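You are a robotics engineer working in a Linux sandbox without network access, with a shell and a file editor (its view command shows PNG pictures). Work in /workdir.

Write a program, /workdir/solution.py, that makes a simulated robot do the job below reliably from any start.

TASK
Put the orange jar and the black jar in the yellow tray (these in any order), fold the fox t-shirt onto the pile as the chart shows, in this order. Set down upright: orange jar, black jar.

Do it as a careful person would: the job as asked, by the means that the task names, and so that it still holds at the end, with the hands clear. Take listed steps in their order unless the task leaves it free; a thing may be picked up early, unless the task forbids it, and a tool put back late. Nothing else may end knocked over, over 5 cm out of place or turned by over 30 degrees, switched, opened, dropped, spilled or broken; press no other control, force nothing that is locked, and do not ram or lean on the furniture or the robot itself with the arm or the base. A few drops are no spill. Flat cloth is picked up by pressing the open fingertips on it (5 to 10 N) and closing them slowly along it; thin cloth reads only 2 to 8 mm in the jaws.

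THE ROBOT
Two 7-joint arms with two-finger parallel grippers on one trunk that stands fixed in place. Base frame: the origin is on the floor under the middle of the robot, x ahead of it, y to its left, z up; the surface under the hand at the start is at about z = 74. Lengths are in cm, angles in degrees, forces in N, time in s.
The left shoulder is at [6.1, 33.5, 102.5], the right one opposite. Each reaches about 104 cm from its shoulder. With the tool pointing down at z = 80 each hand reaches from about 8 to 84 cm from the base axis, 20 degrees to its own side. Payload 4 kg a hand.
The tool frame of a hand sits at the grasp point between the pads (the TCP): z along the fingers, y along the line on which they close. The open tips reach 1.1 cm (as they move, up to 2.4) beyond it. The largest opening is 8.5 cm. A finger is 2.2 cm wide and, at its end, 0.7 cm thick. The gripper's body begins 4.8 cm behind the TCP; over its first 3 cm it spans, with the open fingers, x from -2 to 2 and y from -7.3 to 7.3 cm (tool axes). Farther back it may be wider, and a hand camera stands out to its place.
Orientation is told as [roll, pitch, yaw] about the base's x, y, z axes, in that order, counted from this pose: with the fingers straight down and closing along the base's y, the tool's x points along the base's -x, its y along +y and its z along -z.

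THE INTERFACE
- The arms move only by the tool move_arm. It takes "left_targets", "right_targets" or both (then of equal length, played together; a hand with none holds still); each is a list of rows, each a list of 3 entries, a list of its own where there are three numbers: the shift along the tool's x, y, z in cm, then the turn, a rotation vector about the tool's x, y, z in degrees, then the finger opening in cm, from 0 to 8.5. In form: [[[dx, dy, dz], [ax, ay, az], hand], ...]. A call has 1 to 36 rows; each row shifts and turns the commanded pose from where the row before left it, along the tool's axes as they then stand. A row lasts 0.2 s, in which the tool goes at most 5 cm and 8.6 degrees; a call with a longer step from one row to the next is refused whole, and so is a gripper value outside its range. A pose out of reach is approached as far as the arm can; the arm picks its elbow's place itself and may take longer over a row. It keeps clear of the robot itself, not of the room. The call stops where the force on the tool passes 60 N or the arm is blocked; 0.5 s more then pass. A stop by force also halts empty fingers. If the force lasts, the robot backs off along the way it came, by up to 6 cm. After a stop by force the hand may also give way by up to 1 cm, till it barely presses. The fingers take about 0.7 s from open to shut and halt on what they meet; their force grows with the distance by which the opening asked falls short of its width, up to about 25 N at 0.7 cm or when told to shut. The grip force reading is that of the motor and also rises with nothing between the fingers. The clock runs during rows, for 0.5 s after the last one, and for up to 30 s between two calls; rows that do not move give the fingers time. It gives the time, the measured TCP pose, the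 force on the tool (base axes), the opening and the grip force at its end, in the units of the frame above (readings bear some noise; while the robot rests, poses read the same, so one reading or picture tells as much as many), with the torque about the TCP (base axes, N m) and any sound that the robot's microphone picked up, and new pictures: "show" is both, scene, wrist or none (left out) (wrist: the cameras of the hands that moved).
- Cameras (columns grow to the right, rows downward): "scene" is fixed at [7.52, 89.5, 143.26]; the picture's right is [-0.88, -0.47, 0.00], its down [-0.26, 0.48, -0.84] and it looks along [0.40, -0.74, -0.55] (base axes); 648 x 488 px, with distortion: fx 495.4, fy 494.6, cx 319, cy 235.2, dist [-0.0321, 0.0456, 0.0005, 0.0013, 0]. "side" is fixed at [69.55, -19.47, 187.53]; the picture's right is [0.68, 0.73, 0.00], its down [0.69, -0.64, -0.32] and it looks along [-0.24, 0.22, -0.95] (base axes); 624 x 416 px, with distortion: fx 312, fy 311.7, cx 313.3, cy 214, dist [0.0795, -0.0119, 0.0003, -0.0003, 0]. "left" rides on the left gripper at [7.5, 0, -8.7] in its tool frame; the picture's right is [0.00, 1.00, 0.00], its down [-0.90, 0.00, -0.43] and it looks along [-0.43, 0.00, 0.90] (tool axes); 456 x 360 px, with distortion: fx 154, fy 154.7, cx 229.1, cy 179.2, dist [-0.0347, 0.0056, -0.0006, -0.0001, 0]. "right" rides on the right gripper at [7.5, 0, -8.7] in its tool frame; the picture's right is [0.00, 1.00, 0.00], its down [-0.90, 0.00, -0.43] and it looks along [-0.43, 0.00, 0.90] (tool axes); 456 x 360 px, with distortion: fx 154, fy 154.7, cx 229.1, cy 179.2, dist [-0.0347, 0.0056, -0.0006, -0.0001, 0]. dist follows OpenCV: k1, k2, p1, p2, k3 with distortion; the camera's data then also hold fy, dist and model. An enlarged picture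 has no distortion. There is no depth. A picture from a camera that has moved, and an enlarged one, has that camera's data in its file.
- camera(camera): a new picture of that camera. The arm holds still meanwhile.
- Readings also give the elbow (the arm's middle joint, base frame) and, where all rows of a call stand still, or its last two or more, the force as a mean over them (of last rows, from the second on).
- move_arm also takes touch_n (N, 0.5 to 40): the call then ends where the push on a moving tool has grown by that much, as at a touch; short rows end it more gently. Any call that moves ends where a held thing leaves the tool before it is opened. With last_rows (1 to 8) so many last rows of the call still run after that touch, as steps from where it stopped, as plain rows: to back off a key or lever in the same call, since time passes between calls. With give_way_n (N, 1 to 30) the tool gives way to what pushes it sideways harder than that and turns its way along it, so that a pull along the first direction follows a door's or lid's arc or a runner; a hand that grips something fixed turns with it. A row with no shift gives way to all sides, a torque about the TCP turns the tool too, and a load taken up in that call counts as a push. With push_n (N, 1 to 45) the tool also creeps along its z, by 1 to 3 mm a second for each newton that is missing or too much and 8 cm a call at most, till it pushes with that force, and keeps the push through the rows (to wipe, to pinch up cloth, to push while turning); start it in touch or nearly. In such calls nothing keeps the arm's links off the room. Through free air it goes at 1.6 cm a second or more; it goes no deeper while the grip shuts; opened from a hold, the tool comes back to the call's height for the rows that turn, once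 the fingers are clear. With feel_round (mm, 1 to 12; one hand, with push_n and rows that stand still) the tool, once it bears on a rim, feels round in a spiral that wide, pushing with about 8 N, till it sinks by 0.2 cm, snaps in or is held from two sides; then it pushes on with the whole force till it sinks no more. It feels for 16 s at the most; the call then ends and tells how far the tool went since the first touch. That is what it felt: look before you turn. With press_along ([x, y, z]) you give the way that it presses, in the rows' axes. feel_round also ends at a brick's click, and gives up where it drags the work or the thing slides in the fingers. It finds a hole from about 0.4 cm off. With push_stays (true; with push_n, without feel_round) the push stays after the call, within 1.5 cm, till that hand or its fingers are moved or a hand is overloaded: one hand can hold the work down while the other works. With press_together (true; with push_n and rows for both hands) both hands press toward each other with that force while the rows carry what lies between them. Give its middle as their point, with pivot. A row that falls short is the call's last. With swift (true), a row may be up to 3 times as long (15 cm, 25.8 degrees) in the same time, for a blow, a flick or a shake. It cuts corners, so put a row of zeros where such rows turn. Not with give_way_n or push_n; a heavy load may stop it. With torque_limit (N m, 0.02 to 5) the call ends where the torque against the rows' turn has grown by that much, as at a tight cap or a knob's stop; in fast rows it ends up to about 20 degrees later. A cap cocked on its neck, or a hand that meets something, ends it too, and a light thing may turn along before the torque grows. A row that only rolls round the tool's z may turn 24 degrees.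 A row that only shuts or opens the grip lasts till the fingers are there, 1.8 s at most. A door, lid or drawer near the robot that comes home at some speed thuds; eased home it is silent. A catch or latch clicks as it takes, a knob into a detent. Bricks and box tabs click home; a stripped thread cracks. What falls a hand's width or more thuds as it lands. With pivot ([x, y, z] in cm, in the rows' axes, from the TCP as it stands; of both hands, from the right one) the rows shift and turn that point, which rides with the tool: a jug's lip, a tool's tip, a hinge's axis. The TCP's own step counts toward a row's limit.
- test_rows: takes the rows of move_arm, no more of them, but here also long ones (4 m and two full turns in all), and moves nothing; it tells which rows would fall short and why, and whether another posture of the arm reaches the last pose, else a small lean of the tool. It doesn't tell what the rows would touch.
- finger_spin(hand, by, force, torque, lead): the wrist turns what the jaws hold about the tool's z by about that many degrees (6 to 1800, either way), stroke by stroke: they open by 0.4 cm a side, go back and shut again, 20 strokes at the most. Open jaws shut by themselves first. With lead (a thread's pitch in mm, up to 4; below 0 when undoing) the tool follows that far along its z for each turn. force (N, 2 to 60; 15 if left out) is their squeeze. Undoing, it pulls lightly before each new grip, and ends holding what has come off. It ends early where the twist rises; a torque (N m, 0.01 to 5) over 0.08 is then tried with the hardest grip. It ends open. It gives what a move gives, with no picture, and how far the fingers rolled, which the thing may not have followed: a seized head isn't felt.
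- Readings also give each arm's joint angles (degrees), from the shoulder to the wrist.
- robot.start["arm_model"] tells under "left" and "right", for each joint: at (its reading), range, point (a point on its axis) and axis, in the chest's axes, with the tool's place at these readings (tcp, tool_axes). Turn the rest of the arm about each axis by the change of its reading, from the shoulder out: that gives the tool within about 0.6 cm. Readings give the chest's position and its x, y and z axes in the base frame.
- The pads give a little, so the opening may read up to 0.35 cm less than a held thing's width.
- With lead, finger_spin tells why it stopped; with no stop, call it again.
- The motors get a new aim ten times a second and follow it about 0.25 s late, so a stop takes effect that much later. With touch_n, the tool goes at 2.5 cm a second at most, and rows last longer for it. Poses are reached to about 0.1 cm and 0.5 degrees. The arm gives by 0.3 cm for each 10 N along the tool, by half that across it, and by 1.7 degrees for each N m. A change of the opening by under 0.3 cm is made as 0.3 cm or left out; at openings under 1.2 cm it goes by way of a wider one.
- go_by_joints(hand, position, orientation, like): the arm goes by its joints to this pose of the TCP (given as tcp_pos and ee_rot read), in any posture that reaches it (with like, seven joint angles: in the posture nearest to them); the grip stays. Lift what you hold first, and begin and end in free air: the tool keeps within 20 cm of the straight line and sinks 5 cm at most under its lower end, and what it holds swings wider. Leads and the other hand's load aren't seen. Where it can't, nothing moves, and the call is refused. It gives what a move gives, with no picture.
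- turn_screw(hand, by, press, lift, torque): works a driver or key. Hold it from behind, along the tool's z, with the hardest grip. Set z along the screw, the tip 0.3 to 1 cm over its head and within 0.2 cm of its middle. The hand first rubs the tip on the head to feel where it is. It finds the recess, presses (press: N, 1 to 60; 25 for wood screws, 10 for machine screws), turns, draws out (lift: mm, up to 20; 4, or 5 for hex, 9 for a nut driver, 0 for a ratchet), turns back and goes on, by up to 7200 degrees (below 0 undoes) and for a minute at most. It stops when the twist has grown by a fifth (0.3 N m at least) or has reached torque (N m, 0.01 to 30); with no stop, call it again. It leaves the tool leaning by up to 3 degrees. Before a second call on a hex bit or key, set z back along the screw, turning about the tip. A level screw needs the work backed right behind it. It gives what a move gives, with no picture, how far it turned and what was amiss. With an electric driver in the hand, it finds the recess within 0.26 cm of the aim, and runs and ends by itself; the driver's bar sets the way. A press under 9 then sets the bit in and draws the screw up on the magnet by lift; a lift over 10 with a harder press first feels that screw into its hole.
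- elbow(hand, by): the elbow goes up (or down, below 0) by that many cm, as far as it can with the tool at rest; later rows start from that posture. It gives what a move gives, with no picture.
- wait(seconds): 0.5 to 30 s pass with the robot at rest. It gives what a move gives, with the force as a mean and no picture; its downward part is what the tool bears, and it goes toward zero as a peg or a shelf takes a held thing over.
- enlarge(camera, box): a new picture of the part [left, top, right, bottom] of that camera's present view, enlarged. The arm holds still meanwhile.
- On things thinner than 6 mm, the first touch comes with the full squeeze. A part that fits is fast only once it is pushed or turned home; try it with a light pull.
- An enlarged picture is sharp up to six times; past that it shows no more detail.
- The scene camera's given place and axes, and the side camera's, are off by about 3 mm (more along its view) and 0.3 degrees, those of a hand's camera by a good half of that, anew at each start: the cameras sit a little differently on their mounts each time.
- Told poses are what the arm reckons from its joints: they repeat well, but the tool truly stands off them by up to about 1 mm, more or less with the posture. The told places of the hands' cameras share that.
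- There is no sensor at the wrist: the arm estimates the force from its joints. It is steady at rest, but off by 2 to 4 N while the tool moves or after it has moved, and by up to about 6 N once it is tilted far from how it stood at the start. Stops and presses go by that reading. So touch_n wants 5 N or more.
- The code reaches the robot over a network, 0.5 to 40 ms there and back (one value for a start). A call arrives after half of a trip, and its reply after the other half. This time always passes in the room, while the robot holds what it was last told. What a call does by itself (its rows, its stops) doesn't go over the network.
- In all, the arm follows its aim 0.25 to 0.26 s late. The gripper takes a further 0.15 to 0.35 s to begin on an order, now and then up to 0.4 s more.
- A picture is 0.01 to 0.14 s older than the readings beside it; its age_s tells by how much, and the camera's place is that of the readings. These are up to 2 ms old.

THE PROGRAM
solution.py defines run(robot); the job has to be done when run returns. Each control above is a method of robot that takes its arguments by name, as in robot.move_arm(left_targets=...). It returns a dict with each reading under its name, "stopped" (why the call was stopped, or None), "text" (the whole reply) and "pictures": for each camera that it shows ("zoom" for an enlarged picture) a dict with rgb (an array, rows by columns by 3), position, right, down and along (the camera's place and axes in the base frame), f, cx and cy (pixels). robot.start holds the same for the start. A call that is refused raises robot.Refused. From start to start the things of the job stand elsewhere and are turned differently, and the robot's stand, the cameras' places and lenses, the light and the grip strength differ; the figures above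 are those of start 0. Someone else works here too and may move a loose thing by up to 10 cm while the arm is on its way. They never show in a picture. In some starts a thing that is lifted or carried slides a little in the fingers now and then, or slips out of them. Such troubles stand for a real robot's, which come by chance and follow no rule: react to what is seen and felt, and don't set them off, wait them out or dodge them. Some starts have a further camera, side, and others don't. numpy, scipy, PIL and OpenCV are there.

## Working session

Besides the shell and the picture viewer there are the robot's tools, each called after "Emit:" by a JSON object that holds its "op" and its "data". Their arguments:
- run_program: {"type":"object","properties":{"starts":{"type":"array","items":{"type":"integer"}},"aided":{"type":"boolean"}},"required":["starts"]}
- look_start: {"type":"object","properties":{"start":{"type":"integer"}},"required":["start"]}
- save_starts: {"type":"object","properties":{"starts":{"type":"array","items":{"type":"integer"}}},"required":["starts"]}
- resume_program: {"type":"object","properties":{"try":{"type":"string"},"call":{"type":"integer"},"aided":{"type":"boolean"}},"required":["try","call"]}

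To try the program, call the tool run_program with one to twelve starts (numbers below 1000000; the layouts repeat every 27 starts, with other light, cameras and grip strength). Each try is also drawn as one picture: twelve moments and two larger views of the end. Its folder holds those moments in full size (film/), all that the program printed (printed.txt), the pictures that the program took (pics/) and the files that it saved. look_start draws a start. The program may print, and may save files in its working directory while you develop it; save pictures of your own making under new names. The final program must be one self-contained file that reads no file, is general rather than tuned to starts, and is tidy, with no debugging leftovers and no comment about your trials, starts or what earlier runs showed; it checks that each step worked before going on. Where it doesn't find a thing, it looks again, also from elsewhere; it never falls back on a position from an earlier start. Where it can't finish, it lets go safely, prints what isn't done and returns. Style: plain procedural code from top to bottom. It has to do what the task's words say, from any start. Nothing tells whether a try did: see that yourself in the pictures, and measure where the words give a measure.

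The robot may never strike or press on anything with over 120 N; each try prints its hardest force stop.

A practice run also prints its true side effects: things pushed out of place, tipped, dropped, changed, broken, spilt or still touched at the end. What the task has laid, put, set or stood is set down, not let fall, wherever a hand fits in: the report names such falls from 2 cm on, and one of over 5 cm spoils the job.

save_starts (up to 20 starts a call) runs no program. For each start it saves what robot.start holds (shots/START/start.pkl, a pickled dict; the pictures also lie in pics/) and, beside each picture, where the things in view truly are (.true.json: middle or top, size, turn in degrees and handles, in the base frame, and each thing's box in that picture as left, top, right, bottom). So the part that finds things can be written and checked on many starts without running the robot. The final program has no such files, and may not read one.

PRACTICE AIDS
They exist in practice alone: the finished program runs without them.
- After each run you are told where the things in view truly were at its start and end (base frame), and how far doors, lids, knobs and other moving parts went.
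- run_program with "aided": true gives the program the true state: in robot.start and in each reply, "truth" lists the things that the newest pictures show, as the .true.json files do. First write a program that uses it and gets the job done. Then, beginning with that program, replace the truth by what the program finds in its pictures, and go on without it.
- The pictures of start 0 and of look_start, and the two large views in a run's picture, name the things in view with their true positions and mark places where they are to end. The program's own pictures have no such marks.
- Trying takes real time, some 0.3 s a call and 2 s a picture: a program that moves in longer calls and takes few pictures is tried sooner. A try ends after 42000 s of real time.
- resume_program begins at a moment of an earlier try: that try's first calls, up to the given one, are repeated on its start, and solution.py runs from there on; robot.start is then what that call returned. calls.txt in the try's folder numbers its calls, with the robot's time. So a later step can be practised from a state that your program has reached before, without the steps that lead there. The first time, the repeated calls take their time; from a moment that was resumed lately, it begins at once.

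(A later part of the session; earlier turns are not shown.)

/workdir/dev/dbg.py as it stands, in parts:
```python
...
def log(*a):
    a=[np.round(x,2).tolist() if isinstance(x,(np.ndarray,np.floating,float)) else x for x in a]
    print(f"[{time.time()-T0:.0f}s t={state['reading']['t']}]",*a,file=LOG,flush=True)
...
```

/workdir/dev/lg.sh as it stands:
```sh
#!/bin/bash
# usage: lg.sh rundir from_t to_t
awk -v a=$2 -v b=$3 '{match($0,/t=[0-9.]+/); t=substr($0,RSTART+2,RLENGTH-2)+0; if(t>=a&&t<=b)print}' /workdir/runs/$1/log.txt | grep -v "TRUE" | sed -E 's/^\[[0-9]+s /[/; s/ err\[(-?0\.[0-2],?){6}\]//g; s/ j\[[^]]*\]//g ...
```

Emit:
{"op": "run_program", "data": {"starts": [1298,1329,1362,1400,1424,1447,1473,1511,1534,1558,1566,1617], "aided": true}}

```text
start 1298: the program ran to its end; ended at 131 s after 80 calls; force stops 0; side effects: shirt pile was pushed out of place; picture: runs/017_start1298/film.png
truly, at the start (base frame, cm): orange jar middle [34.7, 37.3, 76.6], turned -104.0 degrees; jar tray top [53.1, 33.2, 74.4], turned -66.0 degrees; black jar middle [37.5, 25.4, 76.6], turned -68.0 degrees; fox t-shirt middle [71.6, -51.2, 77.6], its own corners (two of the hem, then the upper outer ends) [[63.8, -50.1, 74.2], [71.1, -50.0, 74.2], [75.0, -61.0, 74.1], [67.3, -42.2, 74.1]], the middle of its top edge [79.6, -53.5, 74.5], 19% lying open; yellow tray middle [53.1, 33.2, 75.2], turned -66.0 degrees; folded shirt middle [43.5, -34.3, 77.1], turned -91.0 degrees; folded shirt middle [44.5, -34.1, 75.0], turned -94.0 degrees
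truly, at the end (base frame, cm): orange jar middle [51.8, 36.5, 77.0], turned -178.0 degrees; jar tray top [53.1, 33.1, 74.4], turned -66.0 degrees; black jar middle [54.1, 30.5, 77.0], turned 61.0 degrees; fox t-shirt middle [52.0, 4.6, 74.5], its own corners (two of the hem, then the upper outer ends) [[65.6, 18.9, 74.6], [65.4, -11.7, 74.7], [39.8, -18.1, 74.4], [44.8, 25.0, 75.3]], the middle of its top edge [32.8, 6.1, 74.3], 82% lying open; yellow tray middle [53.1, 33.1, 75.2], turned -66.0 degrees

start 1329: the program ran to its end; ended at 139 s after 89 calls; force stops 0; side effects: none; picture: runs/017_start1329/film.png
truly, at the start (base frame, cm): orange jar middle [38.2, 62.0, 76.6], turned -103.0 degrees; jar tray top [58.1, 49.7, 74.4], turned -119.0 degrees; black jar middle [42.5, 51.2, 76.6], turned -103.0 degrees; fox t-shirt middle [73.4, -16.1, 77.6], its own corners (two of the hem, then the upper outer ends) [[66.0, -13.2, 74.2], [73.2, -14.8, 74.2], [74.5, -26.4, 74.1], [71.3, -6.3, 74.1]], the middle of its top edge [80.6, -20.2, 74.5], 19% lying open; folded shirt middle [42.2, -24.3, 77.1], turned -86.0 degrees; folded shirt middle [43.4, -23.7, 75.0], turned -89.0 degrees; yellow tray middle [58.1, 49.7, 75.2], turned -119.0 degrees
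truly, at the end (base frame, cm): orange jar middle [60.0, 53.1, 77.0], turned 96.0 degrees; jar tray top [58.1, 49.7, 74.4], turned -119.0 degrees; black jar middle [56.5, 46.4, 77.0], turned -34.0 degrees; fox t-shirt middle [57.8, 15.2, 74.5], its own corners (two of the hem, then the upper outer ends) [[71.2, 28.9, 74.6], [69.7, -1.9, 75.3], [44.9, -5.1, 74.1], [48.9, 37.1, 75.0]], the middle of its top edge [38.5, 16.4, 74.2], 81% lying open; folded shirt middle [42.2, -24.3, 77.1], turned -86.0 degrees; folded shirt middle [43.4, -23.7, 75.0], turned -89.0 degrees

start 1362: the program ran to its end; ended at 143 s after 83 calls; force stops 0; side effects: none; picture: runs/017_start1362/film.png
truly, at the start (base frame, cm): orange jar middle [38.1, 40.3, 76.6], turned -88.0 degrees; jar tray top [60.2, 37.9, 74.4], turned -86.0 degrees; black jar middle [44.8, 31.7, 76.6], turned -106.0 degrees; fox t-shirt middle [79.7, -36.5, 77.6], its own corners (two of the hem, then the upper outer ends) [[72.1, -38.5, 74.2], [78.7, -35.6, 74.2], [86.7, -44.2, 74.1], [72.2, -29.9, 74.1]], the middle of its top edge [88.0, -35.6, 74.5], 19% lying open; folded shirt middle [45.8, -31.6, 77.1], turned -114.0 degrees; folded shirt middle [46.7, -31.2, 75.0], turned -117.0 degrees; yellow tray middle [60.2, 37.9, 75.2], turned -86.0 degrees; folding chart middle [90.6, -9.2, 87.3], turned -101.0 degrees
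truly, at the end (base frame, cm): orange jar middle [60.1, 41.3, 77.0], turned 174.0 degrees; jar tray top [60.2, 37.9, 74.4], turned -86.0 degrees; black jar middle [60.6, 33.6, 77.0], turned -9.0 degrees; fox t-shirt middle [56.2, 9.4, 74.6], its own corners (two of the hem, then the upper outer ends) [[70.6, 21.2, 74.7], [69.4, -7.0, 75.5], [42.2, -11.7, 74.8], [51.9, 29.4, 75.2]], the middle of its top edge [36.5, 12.7, 74.2], 82% lying open; yellow tray middle [60.2, 37.9, 75.2], turned -86.0 degrees

start 1400: the program ran to its end; ended at 258 s after 156 calls; force stops 0; side effects: none; picture: runs/017_start1400/film.png
truly, at the start (base frame, cm): orange jar middle [33.2, 44.6, 76.6], turned -117.0 degrees; jar tray top [56.0, 42.5, 74.4], turned -88.0 degrees; black jar middle [38.0, 35.1, 76.6], turned -91.0 degrees; fox t-shirt middle [68.7, -40.4, 77.6], its own corners (two of the hem, then the upper outer ends) [[61.1, -38.2, 74.2], [68.3, -39.1, 74.2], [70.8, -50.5, 74.1], [65.6, -30.9, 74.1]], the middle of its top edge [76.3, -43.7, 74.5], 19% lying open; yellow tray middle [56.0, 42.5, 75.2], turned -88.0 degrees; folded shirt middle [39.1, -46.2, 77.1], turned -81.0 degrees
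truly, at the end (base frame, cm): orange jar middle [55.8, 46.1, 77.0], turned 113.0 degrees; jar tray top [56.0, 42.5, 74.4], turned -88.0 degrees; black jar middle [56.4, 38.8, 77.0], turned -9.0 degrees; fox t-shirt middle [36.3, -49.4, 79.8], its own corners (two of the hem, then the upper outer ends) [[32.4, -57.7, 74.5], [43.4, -53.7, 79.0], [34.9, -50.8, 81.6], [36.2, -40.6, 79.1]], the middle of its top edge [46.2, -46.8, 78.4], 23% lying open; folded shirt middle [39.1, -46.2, 77.1], turned -81.0 degrees; folded shirt middle [40.2, -45.1, 75.0], turned -84.0 degrees; yellow tray middle [56.0, 42.5, 75.2], turned -88.0 degrees; folding chart middle [83.9, 9.6, 87.3], turned -97.0 degrees

start 1424: the program ran to its end; ended at 146 s after 85 calls; force stops 0; side effects: none; picture: runs/017_start1424/film.png
truly, at the start (base frame, cm): orange jar middle [33.5, 28.6, 76.6], turned -107.0 degrees; jar tray top [57.0, 19.5, 74.4], turned -114.0 degrees; black jar middle [40.0, 20.4, 76.6], turned -104.0 degrees; fox t-shirt middle [71.2, -56.5, 77.6], its own corners (two of the hem, then the upper outer ends) [[63.6, -54.5, 74.2], [70.8, -55.3, 74.2], [73.6, -66.6, 74.1], [67.9, -47.1, 74.1]], the middle of its top edge [78.9, -59.7, 74.5], 20% lying open; yellow tray middle [57.0, 19.5, 75.2], turned -114.0 degrees
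truly, at the end (base frame, cm): orange jar middle [55.5, 15.9, 77.0], turned -31.0 degrees; jar tray top [57.0, 19.5, 74.4], turned -114.0 degrees; black jar middle [58.5, 22.5, 77.0], turned 164.0 degrees; fox t-shirt middle [50.1, -10.5, 74.5], its own corners (two of the hem, then the upper outer ends) [[65.2, 2.2, 74.8], [64.7, -27.6, 75.7], [35.9, -32.5, 74.2], [45.4, 9.7, 75.1]], the middle of its top edge [30.3, -7.7, 74.2], 84% lying open; yellow tray middle [57.0, 19.5, 75.2], turned -114.0 degrees

start 1447: the program ran to its end; ended at 144 s after 87 calls; force stops 0; side effects: none; picture: runs/017_start1447/film.png
truly, at the start (base frame, cm): orange jar middle [33.7, 48.6, 76.6], turned -66.0 degrees; jar tray top [53.6, 38.0, 74.4], turned -63.0 degrees; black jar middle [37.5, 35.0, 76.6], turned -81.0 degrees; fox t-shirt middle [71.5, -37.0, 77.6], its own corners (two of the hem, then the upper outer ends) [[63.7, -35.6, 74.2], [71.0, -35.8, 74.2], [74.6, -46.9, 74.1], [67.6, -27.8, 74.1]], the middle of its top edge [79.4, -39.6, 74.5], 20% lying open; yellow tray middle [53.6, 38.0, 75.2], turned -63.0 degrees; folded shirt middle [42.6, -43.5, 77.1], turned -71.0 degrees; folded shirt middle [43.5, -42.5, 75.0], turned -74.0 degrees
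truly, at the end (base frame, cm): orange jar middle [51.7, 40.8, 77.0], turned -160.0 degrees; jar tray top [53.6, 38.0, 74.4], turned -63.0 degrees; black jar middle [55.7, 34.2, 77.0], turned 16.0 degrees; fox t-shirt middle [51.2, 0.2, 74.6], its own corners (two of the hem, then the upper outer ends) [[65.5, 15.2, 75.3], [65.7, -12.3, 75.4], [39.0, -14.0, 75.5], [40.3, 21.6, 74.6]], the middle of its top edge [31.5, -1.6, 74.7], 80% lying open; yellow tray middle [53.6, 38.0, 75.2], turned -63.0 degrees

start 1473: the program ran to its end; ended at 144 s after 83 calls; force stops 0; side effects: none; picture: runs/017_start1473/film.png
truly, at the start (base frame, cm): orange jar middle [34.6, 39.9, 76.6], turned -103.0 degrees; jar tray top [57.6, 38.3, 74.4], turned -109.0 degrees; black jar middle [37.0, 33.2, 76.6], turned -98.0 degrees; fox t-shirt middle [66.4, -47.2, 77.6], its own corners (two of the hem, then the upper outer ends) [[58.5, -47.8, 74.2], [65.6, -46.1, 74.2], [71.9, -55.9, 74.1], [60.2, -39.4, 74.1]], the middle of its top edge [74.7, -47.7, 74.5], 20% lying open; yellow tray middle [57.6, 38.3, 75.2], turned -109.0 degrees; folded shirt middle [39.8, -33.9, 77.1], turned -91.0 degrees; folded shirt middle [40.8, -33.7, 75.0], turned -93.0 degrees
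truly, at the end (base frame, cm): orange jar middle [56.5, 35.3, 77.0], turned -44.0 degrees; jar tray top [57.6, 38.3, 74.4], turned -109.0 degrees; black jar middle [59.2, 42.8, 77.0], turned -166.0 degrees; fox t-shirt middle [51.3, 7.5, 74.5], its own corners (two of the hem, then the upper outer ends) [[65.1, 21.4, 75.1], [65.4, -9.0, 74.7], [38.9, -14.9, 74.3], [41.4, 28.2, 74.1]], the middle of its top edge [31.8, 9.1, 74.3], 83% lying open; yellow tray middle [57.6, 38.3, 75.2], turned -109.0 degrees

start 1511: the program ran to its end; ended at 244 s after 154 calls; force stops 0; side effects: none; picture: runs/017_start1511/film.png
truly, at the start (base frame, cm): orange jar middle [32.9, 24.6, 76.6], turned -83.0 degrees; jar tray top [55.9, 18.1, 74.4], turned -56.0 degrees; black jar middle [40.4, 18.9, 76.6], turned -111.0 degrees; fox t-shirt middle [70.8, -56.8, 77.6], its own corners (two of the hem, then the upper outer ends) [[62.9, -57.7, 74.2], [70.0, -55.8, 74.2], [76.5, -65.5, 74.1], [64.4, -49.2, 74.1]], the middle of its top edge [79.1, -57.2, 74.5], 20% lying open; yellow tray middle [55.9, 18.1, 75.2], turned -56.0 degrees; folding chart middle [85.9, -20.4, 87.3], turned -79.0 degrees
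truly, at the end (base frame, cm): orange jar middle [53.8, 20.8, 77.0], turned -120.0 degrees; jar tray top [55.9, 18.1, 74.4], turned -56.0 degrees; black jar middle [58.2, 14.9, 77.0], turned 37.0 degrees; fox t-shirt middle [39.2, -65.6, 79.6], its own corners (two of the hem, then the upper outer ends) [[46.8, -60.4, 80.8], [44.6, -77.6, 76.1], [37.6, -70.3, 79.5], [41.0, -60.0, 80.1]], the middle of its top edge [48.0, -68.0, 78.8], 25% lying open; yellow tray middle [55.9, 18.1, 75.2], turned -56.0 degrees; folded shirt middle [38.3, -63.9, 77.1], turned -93.0 degrees; folded shirt middle [39.3, -64.0, 75.0], turned -96.0 degrees

start 1534: the program ran to its end; ended at 149 s after 89 calls; force stops 0; side effects: none; picture: runs/017_start1534/film.png
truly, at the start (base frame, cm): orange jar middle [39.2, 48.9, 76.6], turned -74.0 degrees; jar tray top [59.9, 45.4, 74.4], turned -67.0 degrees; black jar middle [46.4, 45.4, 76.6], turned -92.0 degrees; fox t-shirt middle [73.3, -25.6, 77.6], its own corners (two of the hem, then the upper outer ends) [[65.6, -27.5, 74.2], [72.4, -24.7, 74.2], [80.1, -33.5, 74.1], [66.0, -18.8, 74.1]], the middle of its top edge [81.6, -24.9, 74.5], 20% lying open; yellow tray middle [59.9, 45.4, 75.2], turned -67.0 degrees; folded shirt middle [45.5, -39.7, 77.1], turned -78.0 degrees; folded shirt middle [46.5, -38.4, 75.0], turned -81.0 degrees
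truly, at the end (base frame, cm): orange jar middle [58.3, 48.5, 77.0], turned -166.0 degrees; jar tray top [59.9, 45.4, 74.4], turned -67.0 degrees; black jar middle [61.3, 42.0, 77.0], turned 23.0 degrees; fox t-shirt middle [55.2, 2.4, 74.6], its own corners (two of the hem, then the upper outer ends) [[69.2, 15.6, 75.3], [70.0, -12.7, 75.4], [41.9, -16.7, 74.1], [45.3, 24.5, 75.3]], the middle of its top edge [35.6, 3.3, 74.6], 82% lying open; yellow tray middle [59.9, 45.4, 75.2], turned -67.0 degrees

start 1558: the program ran to its end; ended at 163 s after 107 calls; force stops 0; side effects: jar tray was pushed out of place; picture: runs/017_start1558/film.png
truly, at the start (base frame, cm): orange jar middle [38.2, 38.7, 76.6], turned -108.0 degrees; jar tray top [57.5, 32.7, 74.4], turned -108.0 degrees; black jar middle [45.0, 26.0, 76.6], turned -61.0 degrees; fox t-shirt middle [80.7, -45.2, 77.6], its own corners (two of the hem, then the upper outer ends) [[73.2, -47.8, 74.2], [79.7, -44.4, 74.2], [88.2, -52.4, 74.1], [72.8, -39.2, 74.1]], the middle of its top edge [88.9, -43.7, 74.5], 19% lying open; yellow tray middle [57.5, 32.7, 75.2], turned -108.0 degrees
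truly, at the end (base frame, cm): orange jar middle [74.2, 34.9, 76.6], turned 22.0 degrees; jar tray top [70.6, 41.4, 74.4], turned 7.0 degrees; black jar middle [67.5, 40.9, 77.0], turned -43.0 degrees; fox t-shirt middle [55.4, -7.4, 74.6], its own corners (two of the hem, then the upper outer ends) [[70.0, 6.6, 74.9], [69.5, -22.4, 75.1], [47.3, -28.6, 76.0], [44.2, 13.0, 74.1]], the middle of its top edge [35.7, -7.3, 74.3], 82% lying open; yellow tray middle [70.6, 41.4, 75.2], turned 7.0 degrees

start 1566: the program ran to its end; ended at 123 s after 82 calls; force stops 0; side effects: none; picture: runs/017_start1566/film.png
truly, at the start (base frame, cm): orange jar middle [36.1, 47.5, 76.6], turned -117.0 degrees; jar tray top [55.8, 47.4, 74.4], turned -103.0 degrees; black jar middle [40.8, 39.0, 76.6], turned -89.0 degrees; fox t-shirt middle [71.7, -37.6, 77.6], its own corners (two of the hem, then the upper outer ends) [[64.4, -34.6, 74.2], [71.5, -36.3, 74.2], [72.7, -47.9, 74.1], [69.7, -27.9, 74.1]], the middle of its top edge [78.9, -41.8, 74.5], 19% lying open; yellow tray middle [55.8, 47.4, 75.2], turned -103.0 degrees
truly, at the end (base frame, cm): orange jar middle [54.8, 43.9, 77.0], turned -65.0 degrees; jar tray top [55.8, 47.4, 74.4], turned -103.0 degrees; black jar middle [56.8, 51.5, 77.0], turned 178.0 degrees; fox t-shirt middle [49.3, -6.1, 74.6], its own corners (two of the hem, then the upper outer ends) [[64.2, 9.5, 75.2], [64.0, -20.2, 75.3], [39.3, -22.3, 74.1], [36.9, 15.3, 74.2]], the middle of its top edge [29.7, -7.8, 74.2], 81% lying open; yellow tray middle [55.8, 47.4, 75.2], turned -103.0 degrees

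start 1617: the program ran to its end; ended at 142 s after 86 calls; force stops 0; side effects: none; picture: runs/017_start1617/film.png
truly, at the start (base frame, cm): orange jar middle [29.0, 33.0, 76.6], turned -98.0 degrees; jar tray top [51.7, 18.7, 74.4], turned -99.0 degrees; black jar middle [32.1, 25.2, 76.6], turned -82.0 degrees; fox t-shirt middle [64.8, -49.0, 77.6], its own corners (two of the hem, then the upper outer ends) [[56.9, -49.4, 74.2], [64.0, -47.9, 74.2], [70.0, -57.9, 74.1], [58.8, -41.0, 74.1]], the middle of its top edge [73.1, -49.7, 74.5], 20% lying open; folded shirt middle [37.0, -41.7, 77.1], turned -65.0 degrees; folded shirt middle [37.7, -41.1, 75.0], turned -67.0 degrees; yellow tray middle [51.7, 18.7, 75.2], turned -99.0 degrees; folding chart middle [79.7, -9.3, 87.3], turned -98.0 degrees
truly, at the end (base frame, cm): orange jar middle [53.0, 22.9, 77.0], turned 153.0 degrees; jar tray top [51.3, 19.6, 74.4], turned -110.0 degrees; black jar middle [49.8, 15.7, 77.0], turned 15.0 degrees; fox t-shirt middle [35.3, -17.9, 75.5], its own corners (two of the hem, then the upper outer ends) [[38.2, -30.4, 74.2], [59.1, -25.1, 74.5], [29.5, -25.4, 74.1], [32.1, -13.0, 74.1]], the middle of its top edge [21.1, -13.3, 75.2], 40% lying open; yellow tray middle [51.3, 19.6, 75.2], turned -110.0 degrees
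```

```bash
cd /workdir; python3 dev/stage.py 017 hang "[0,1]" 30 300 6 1
```

```text
(no output)
```

View /workdir/tmp/a.jpg

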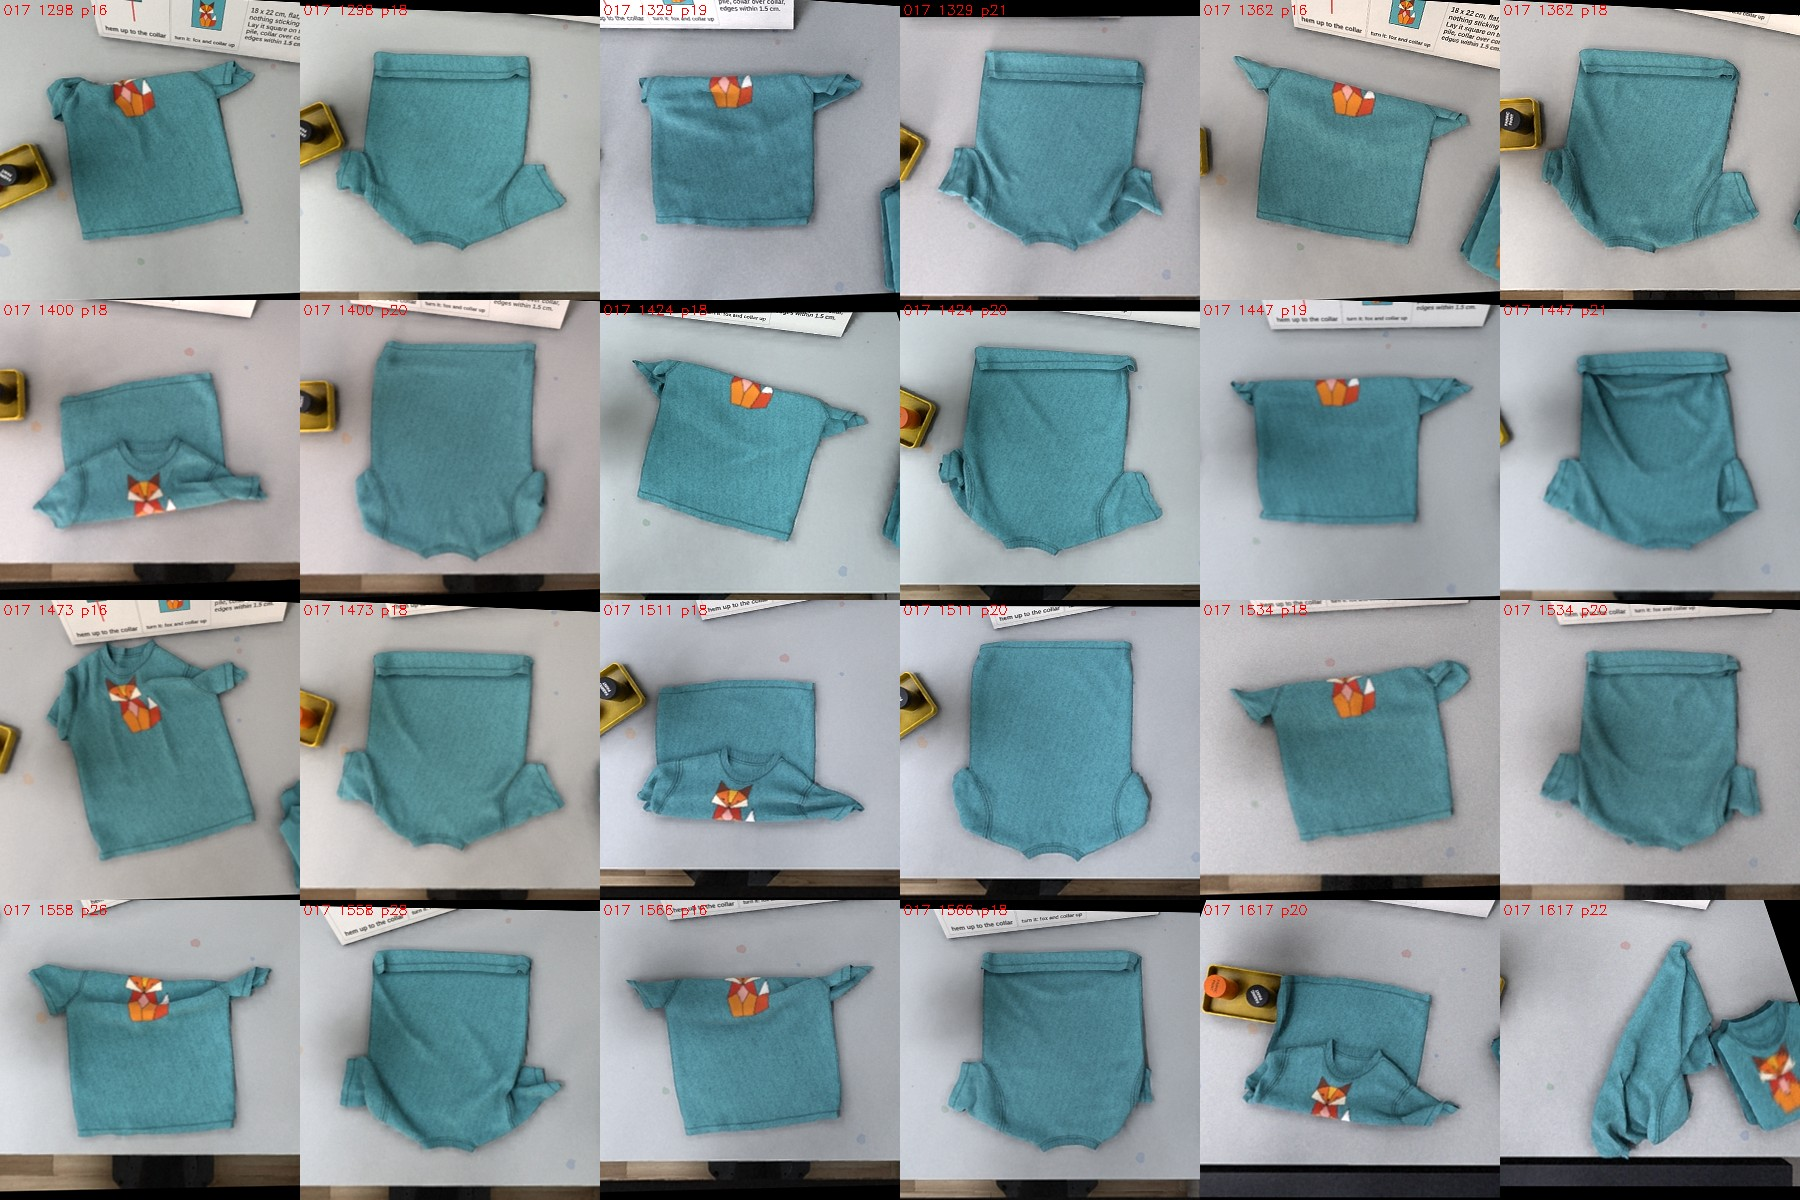

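```bash
cd /workdir && python3 - <<'E'
import re,glob
for d in sorted(glob.glob('runs/017*')):
    out=[]
    for l in open(d+'/log.txt'):
        if ' mv ' in l:
            F=[eval(x) for x in re.findall(r'F(\[[^\]]*\])',l)]; E=[eval(x) for x in re.findall(r'err(\[[^\]]*\])',l)]
            st=l.rstrip().split(' n ')[-1].split(' ',1)
            if any(abs(f[0])>8 or abs(f[1])>8 or abs(f[2])>24 for f in F) or any(max(map(abs,e[:3]))>1 for e in E) or len(st)>1: out.append((re.search(r't=([0-9.]+)',l)[1],F,[e[:3] for e in E if max(map(abs,e[:3]))>1],st[1][:50] if len(st)>1 else ''))
        if 'turns' in l and float(l.split()[3])<3 or 'APART' in l: out.append(l.split('t=')[1].strip())
    print(d[-4:],*out)
E
dev/lg.sh 017_start1558 22 112 170 | grep -v elbow | head -70
```

```text
1298 ('42.7', [[-0.5, 0.3, 0.2]], [], 'stopped in row 13 (left hand): the force on the to') ('63.1', [[-0.9, 0.7, -0.5]], [], 'stopped in row 13 (left hand): the force on the to') ('98.4', [[-0.8, -6.3, -0.6], [1.8, 5.3, 0.0]], [[-0.2, -1.5, 0.0], [0.1, 1.8, -0.0]], 'stopped in row 7 (left hand): the force on the too') 98.4] APART 41.19 ('121.3', [[-0.6, -4.6, -1.3], [1.4, 5.2, 0.2]], [[0.0, -1.1, 0.1], [-0.1, 1.1, 0.0]], 'stopped in row 7 (left hand): the force on the too') 121.3] APART 27.33
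1329 ('37.5', [[1.3, 0.6, -0.2]], [], 'stopped in row 13 (left hand): the force on the to') ('61.2', [[-0.7, 0.6, 1.4]], [], 'stopped in row 13 (left hand): the force on the to') ('101.8', [[2.7, -1.1, -0.6], [0.6, 4.2, -0.7]], [], 'stopped in row 8 (left hand): the force on the too') 101.8] APART 42.79 ('128.6', [[1.1, -5.1, -0.3], [1.0, 4.5, -0.1]], [], 'stopped in row 7 (left hand): the force on the too') 128.6] APART 27.93
1362 ('44.2', [[0.8, 0.8, 0.2]], [], 'stopped in row 13 (left hand): the force on the to') ('66.4', [[1.8, -1.1, 0.4]], [], 'stopped in row 13 (left hand): the force on the to') 106.7] APART 44.48 ('133.5', [[0.4, -2.7, 0.0], [2.2, 3.1, -2.2]], [[-0.1, -1.5, -0.1], [0.0, 1.5, -0.0]], 'stopped in row 7 (left hand): the force on the too') 133.5] APART 26.47
1400 ('53.5', [[0.1, -0.7, 1.8]], [], 'stopped in row 13 (left hand): the force on the to') ('79.1', [[-0.5, -0.6, 1.4]], [], 'stopped in row 13 (left hand): the force on the to') ('115.1', [[0.1, -4.2, 0.5], [0.8, 5.4, -1.1]], [[0.0, -1.3, -0.1], [-0.1, 1.3, 0.0]], 'stopped in row 8 (left hand): the force on the too') 115.1] APART 41.88 ('139.9', [[-0.3, -4.8, 0.4], [0.6, 4.4, -0.6]], [[0.1, -1.1, -0.0], [-0.1, 1.3, 0.0]], 'stopped in row 7 (right hand): the force on the to') 139.9] APART 27.11 173.4]   turns 2.76 [('left', 'right')]
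1424 ('46.5', [[0.3, -0.5, 0.2]], [], 'stopped in row 13 (left hand): the force on the to') ('73.5', [[-0.8, -0.2, 1.3]], [], 'stopped in row 13 (left hand): the force on the to') ('110.2', [[-1.4, -5.7, -0.6], [-0.7, 5.3, -0.2]], [], 'stopped in row 8 (left hand): the force on the too') 110.2] APART 43.3 ('136.1', [[-1.5, -3.6, -1.0], [-0.4, 5.2, 1.2]], [], 'stopped in row 8 (left hand): the force on the too') 136.1] APART 28.06
1447 ('49.6', [[-0.3, 2.2, 0.8]], [], 'stopped in row 13 (left hand): the force on the to') ('71.1', [[0.1, 2.7, 1.3]], [], 'stopped in row 13 (left hand): the force on the to') 106.8] APART 44.47 ('134.8', [[-0.6, -5.0, 0.1], [1.1, 2.7, -0.7]], [], 'stopped in row 8 (right hand): the force on the to') 134.8] APART 28.63
1473 ('42.4', [[1.3, 0.1, 0.4]], [], 'stopped in row 13 (left hand): the force on the to') ('67.2', [[-0.7, -0.2, 0.2]], [], 'stopped in row 13 (left hand): the force on the to') ('105.4', [[1.1, -3.3, -1.7], [0.6, 4.7, -1.0]], [[-0.2, -2.6, 0.0], [-0.3, 2.8, 0.1]], 'stopped in row 4 (right hand): the force on the to') 105.4] APART 39.01 ('133.3', [[1.0, -4.2, -1.1], [-0.3, 3.2, -1.2]], [], 'stopped in row 7 (left hand): the force on the too') 133.3] APART 27.68
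1511 ('67.8', [[-0.3, -0.8, -0.3]], [], 'stopped in row 13 (left hand): the force on the to') ('103.5', [[0.5, -4.0, 0.7], [-0.1, 3.9, 0.8]], [], 'stopped in row 8 (right hand): the force on the to') 103.5] APART 43.01 ('125.2', [[-0.2, -2.0, -0.3], [0.9, 3.0, 0.5]], [[0.1, -1.6, 0.0], [0.0, 1.8, 0.1]], 'stopped in row 6 (right hand): the force on the to') 125.2] APART 26.08
1534 ('58.3', [[-0.4, 0.7, 1.8]], [], 'stopped in row 13 (left hand): the force on the to') ('77.9', [[0.2, 0.1, 2.3]], [], 'stopped in row 13 (left hand): the force on the to') 115.8] APART 44.53 ('139.5', [[-0.2, -3.4, 2.2], [1.2, 5.0, -1.7]], [[-0.0, -1.3, 0.2], [-0.0, 1.5, 0.1]], 'stopped in row 6 (left hand): the force on the too') 139.5] APART 26.67
1558 ('74.3', [[-1.0, 0.2, -0.3]], [[0.1, -0.2, 3.1]], 'stopped in row 8 (left hand): the force on the too') 127.1] APART 44.44 ('152.5', [[-0.5, -2.9, -1.3], [-0.8, 2.2, -2.5]], [[-0.1, -1.1, -0.2]], 'stopped in row 8 (left hand): the force on the too') 152.5] APART 27.36
1566 ('32.7', [[-0.7, 0.4, 0.5]], [], 'stopped in row 13 (left hand): the force on the to') ('57.4', [[-2.5, -0.9, 1.1]], [], 'stopped in row 13 (left hand): the force on the to') 90.5] APART 44.55 ('112.5', [[-1.1, -4.0, -2.0], [0.7, 4.6, -0.6]], [[-0.1, -1.2, 0.0], [-0.1, 1.1, 0.1]], 'stopped in row 8 (left hand): the force on the too') 112.5] APART 27.17
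1617 ('46.6', [[-0.1, -0.1, 0.3]], [], 'stopped in row 13 (left hand): the force on the to') ('69.1', [[-0.5, 0.6, 0.9]], [], 'stopped in row 13 (left hand): the force on the to') ('105.9', [[-2.5, -5.5, -1.2], [-0.4, 3.1, -1.4]], [[-0.2, -1.2, 0.0], [0.0, 1.1, 0.1]], 'stopped in row 7 (left hand): the force on the too') 105.9] APART 42.22 ('109.5', [[1.8, -3.7, 5.3], [-0.4, 3.3, -1.2]], [[1.3, -0.5, 0.7]], '') 133.7] APART 29.5
[t=22.1]   mv l [50,18,102,70,0,0,8.5] F[-0.1,1.4,-0.3] w8.52 | r [45.9,-54.6,109.3,90,0,0,8.5] F[-0.3,-1,-1.5] w8.52 n 5 
[t=22.1]   pic p05_look_down
[t=22.1] PILE [43.06, -49.9, -0.87]
[t=25.5]   mv l [50,18,102,70,0,0,8.5] F[0.4,1.5,-0.5] w8.52 | r [58.7,-26.7,117.8,0,20,0,8.5] F[-1.9,-2.6,-0.2] w8.52 n 13 
[t=25.5]   pic p06_survey_back
[t=25.5]   pic p07_survey_back
[t=25.5] SURVEY edge 27.6 tray [56.97, 32.41, 71.57] pile [43.06, -49.9, -0.87] chart [81.24, -6.54, 17.51] shirt [79.03, -43.63]
[t=27.3]   mv l [51.6,27.1,109.3,90,0,0,8.5] err[0,0.1,0.1,0.1,0.3,-0.1] F[-0.1,0.6,-0.8] w8.52 | r [50,-18,102,0,0,0,8.5] F[-0.5,-0.6,-1.3] w8.52 n 3 
[t=27.3]   pic p08_look_down
[t=27.3]    jar black jar [44.68, 25.64] None 0.7400000095367432 [0.46]
[t=27.3]    jar orange jar [38.02, 38.48] None 0.6499999761581421 [0.37]
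[t=27.3] JARS {'black jar': [44.7, 25.6], 'orange jar': [38, 38.5]} {'black jar': False, 'orange jar': False} [57.24, 32.42, 71.57]
[t=30.3]   mv l [43.2,25.9,85,-11.5,0,0,7.5] F[-0.7,-0.3,0.6] w7.51 n 10 
[t=30.3]   pic p09_pick_jar
[t=30.3]    jar black jar [44.69, 26.05] None 0.6800000071525574 [0.52]
[t=31.3]   mv l [44.7,26,82.5,-11.5,0,0,7.5] F[0.3,0.3,0] w7.51 n 1 
[t=33.9]   mv l [44.7,26,77.5,-11.5,0,0,7.5] F[-0.3,0.9,-0.7] w7.51 n 5 
[t=35.7]   mv l [44.7,26,77.5,-11.5,0,0,0] F[-0.2,0.8,-0.6] w4.0 n 1 
[t=36.9]   mv l [44.7,26,82.3,-11.5,0,0,0] F[0.9,0.5,-1.7] w4.0 n 3 
[t=39.9]   mv l [59.5,39.3,82.3,-108.4,0,0,0] err[0,0.1,0,0.3,0,0.1] F[-1.1,0,-0.7] w4.0 n 12 
[t=39.9]   pic p10_place_jar
[t=39.9] TRAY [57.52, 32.76, 71.57]
[t=41.2]   mv l [58.6,35.9,82.5,-108.4,0,0,0] F[-0.6,1,-1.1] w4.0 n 3 
[t=44.3]   mv l [58.6,35.9,77.6,-108.4,0,0,0] err[0,0.1,0.3,0.1,0,0] F[-0.7,0.7,4.6] w4.0 n 13 
[t=45.9]   mv l [58.6,36,77.9,-108.3,0,0,5.6] F[0.2,0.7,-0.5] w5.6 n 1 
[t=47.4]   mv l [58.6,36,87,-108.3,0,0,5.6] F[0.2,0.6,-0.5] w5.6 n 4 
[t=54.1]   mv l [51.6,27.5,109.3,90,0,0,8.5] err[0,0,0.1,0.1,0.3,-0.1] F[-0.3,0,-0.6] w8.52 | r [50,-18,102,0,0,0,8.5] F[-1,0.7,-1.4] w8.52 n 20 
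[t=55.4]   pic p11_look_down
[t=55.4]    jar black jar [58.43, 35.4] None 0.9900000095367432 [0.54]
[t=55.4]    jar orange jar [37.93, 38.5] None 0.6499999761581421 [0.36]
[t=55.4] JARS {'black jar': [58.4, 35.4], 'orange jar': [37.9, 38.5]} {'black jar': False, 'orange jar': False} [57.24, 32.42, 71.57]
[t=58.5]   mv l [36.4,38.3,85,8.9,0,0,7.5] F[-0.4,-0.8,-0.7] w7.51 n 10 
[t=58.5]   pic p12_pick_jar
[t=58.5]    jar orange jar [37.98, 38.6] None 0.6200000047683716 [0.32]
[t=59.5]   mv l [38,38.6,82.5,8.9,0,0,7.5] F[-0.3,0.1,-0.7] w7.51 n 1 
[t=62]   mv l [38,38.6,77.5,8.9,0,0,7.5] F[-0.7,0.7,0] w7.51 n 5 
[t=63.6]   mv l [38,38.6,77.5,8.9,0,0,0] F[-0.6,0.8,0.3] w4.0 n 1 
[t=64.7]   mv l [38,38.6,82.3,8.9,0,0,0] F[-0.1,-0.4,-1.5] w4.04 n 3 
[t=66.8]   mv l [54.9,25.5,82.3,71.6,0,0,0] err[0,-0.1,0,-0.6,0,0.2] F[-0.5,0.2,-2.1] w4.04 n 8 
[t=66.8]   pic p13_place_jar
[t=66.8] TRAY [60.99, 31.11, 94.76]
[t=68.1]   mv l [61.6,23.8,82.3,94.8,0,0,0] err[-0.1,-0.1,0,-0.4,0,0.1] F[-1.2,0.5,-1.6] w4.04 n 3 
[t=68.1]   pic p14_place_jar
[t=68.1] TRAY [64.84, 31.42, 116.57]
[t=69.5]   mv l [68.1,24.9,82.3,116.6,0,0,0] err[-0.1,0,0,-0.4,0.3,0] F[-0.1,-0.2,-3.3] w4.04 n 3 
[t=69.5]   pic p15_place_jar
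[t=69.5] TRAY [68.32, 33.09, 139.4]
[t=70.8]   mv l [73.9,28.3,82.3,139.4,0,0,0] err[0,-0.1,0,-0.2,0.2,-0.3] F[-1.6,0.6,-2.2] w4.0 n 3 
[t=70.8]   pic p16_place_jar
[t=70.8] TRAY [71.13, 35.99, 161.57]
[t=72.2]   mv l [74.3,34.9,82.5,139.4,0,0,0] err[0,-0.1,0,-0.2,0.3,-0.1] F[1.1,0.4,-1.5] w4.0 n 4 
[t=74.3]   mv l [74.3,34.9,77.6,139.4,0,0,0] err[0.1,-0.2,3.1,-0.2,0.2,-0.2] F[-1,0.2,-0.3] w4.0 n 13 stopped in row 8 (left hand): the force on the tool changed by as mu
[t=75.5]   mv l [74.3,34.8,80.7,139.2,0.2,-0.2,5.6] F[-0.8,0.2,-0.3] w5.6 n 1 
[t=76.6]   mv l [74.3,34.8,87,139.2,0.2,-0.2,5.6] err[0,0,0,-0.1,-0.2,0.3] F[-0.2,0.3,-0.3] w5.6 n 3 
[t=80.5]   mv l [51.6,30.7,109.3,90,0,0,8.5] F[-0.8,0.9,-0.4] w8.52 | r [50,-18,102,0,0,0,8.5] F[-1,-0.3,-2.2] w8.52 n 5 
[t=80.5]   pic p17_look_down
[t=80.5]    jar black jar [67.3, 40.6] None 0.8799999952316284 [0.6]
[t=80.5]    jar orange jar [64.22, 42.27] 90 0.23000000417232513 [0.2]
[t=82.7]   mv l [51.6,14.9,113.3,90,0,0,8.5] F[-0.6,0.9,-1] w8.52 | r [50,-18,102,0,0,0,8.5] F[-2.2,-1.5,-0.9] w8.52 n 2 
[t=82.7]   pic p18_look_down
[t=82.7]    jar orange jar None None 0 []
[t=85.1]   mv l [51.6,46.9,113.3,90,0,0,8.5] err[0.2,-0.2,0.1,-0.1,0,0.3] F[0.2,0,-1.8] w8.52 | r [50,-18,102,0,0,0,8.5] F[-1.9,-0.2,-2] w8.52 n 4 
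[t=85.1]   pic p19_look_down
[t=85.1]    jar orange jar None None 0 []
[t=87.4]   mv l [63.6,30.9,113.3,90,0,0,8.5] err[-0.1,0.3,0.1,0,-0.2,-0.2] F[0.2,1.3,-0.6] w8.52 | r [50,-18,102,0,0,0,8.5] F[0.1,-2.6,-0.9] w8.52 n 3 
[t=87.4]   pic p20_look_down
[t=87.4]    jar orange jar [64.45, 42.96] None 0.23000000417232513 [0.17]
[t=89.8]   mv l [51.6,-1.1,113.3,90,0,0,8.5] F[1,0.8,-0.9] w8.52 | r [50,-30,102,0,0,0,8.5] F[0.3,-0.4,-1.8] w8.52 n 4 
[t=89.8]   pic p21_look_down
[t=89.8]    jar orange jar None None 0 []
```

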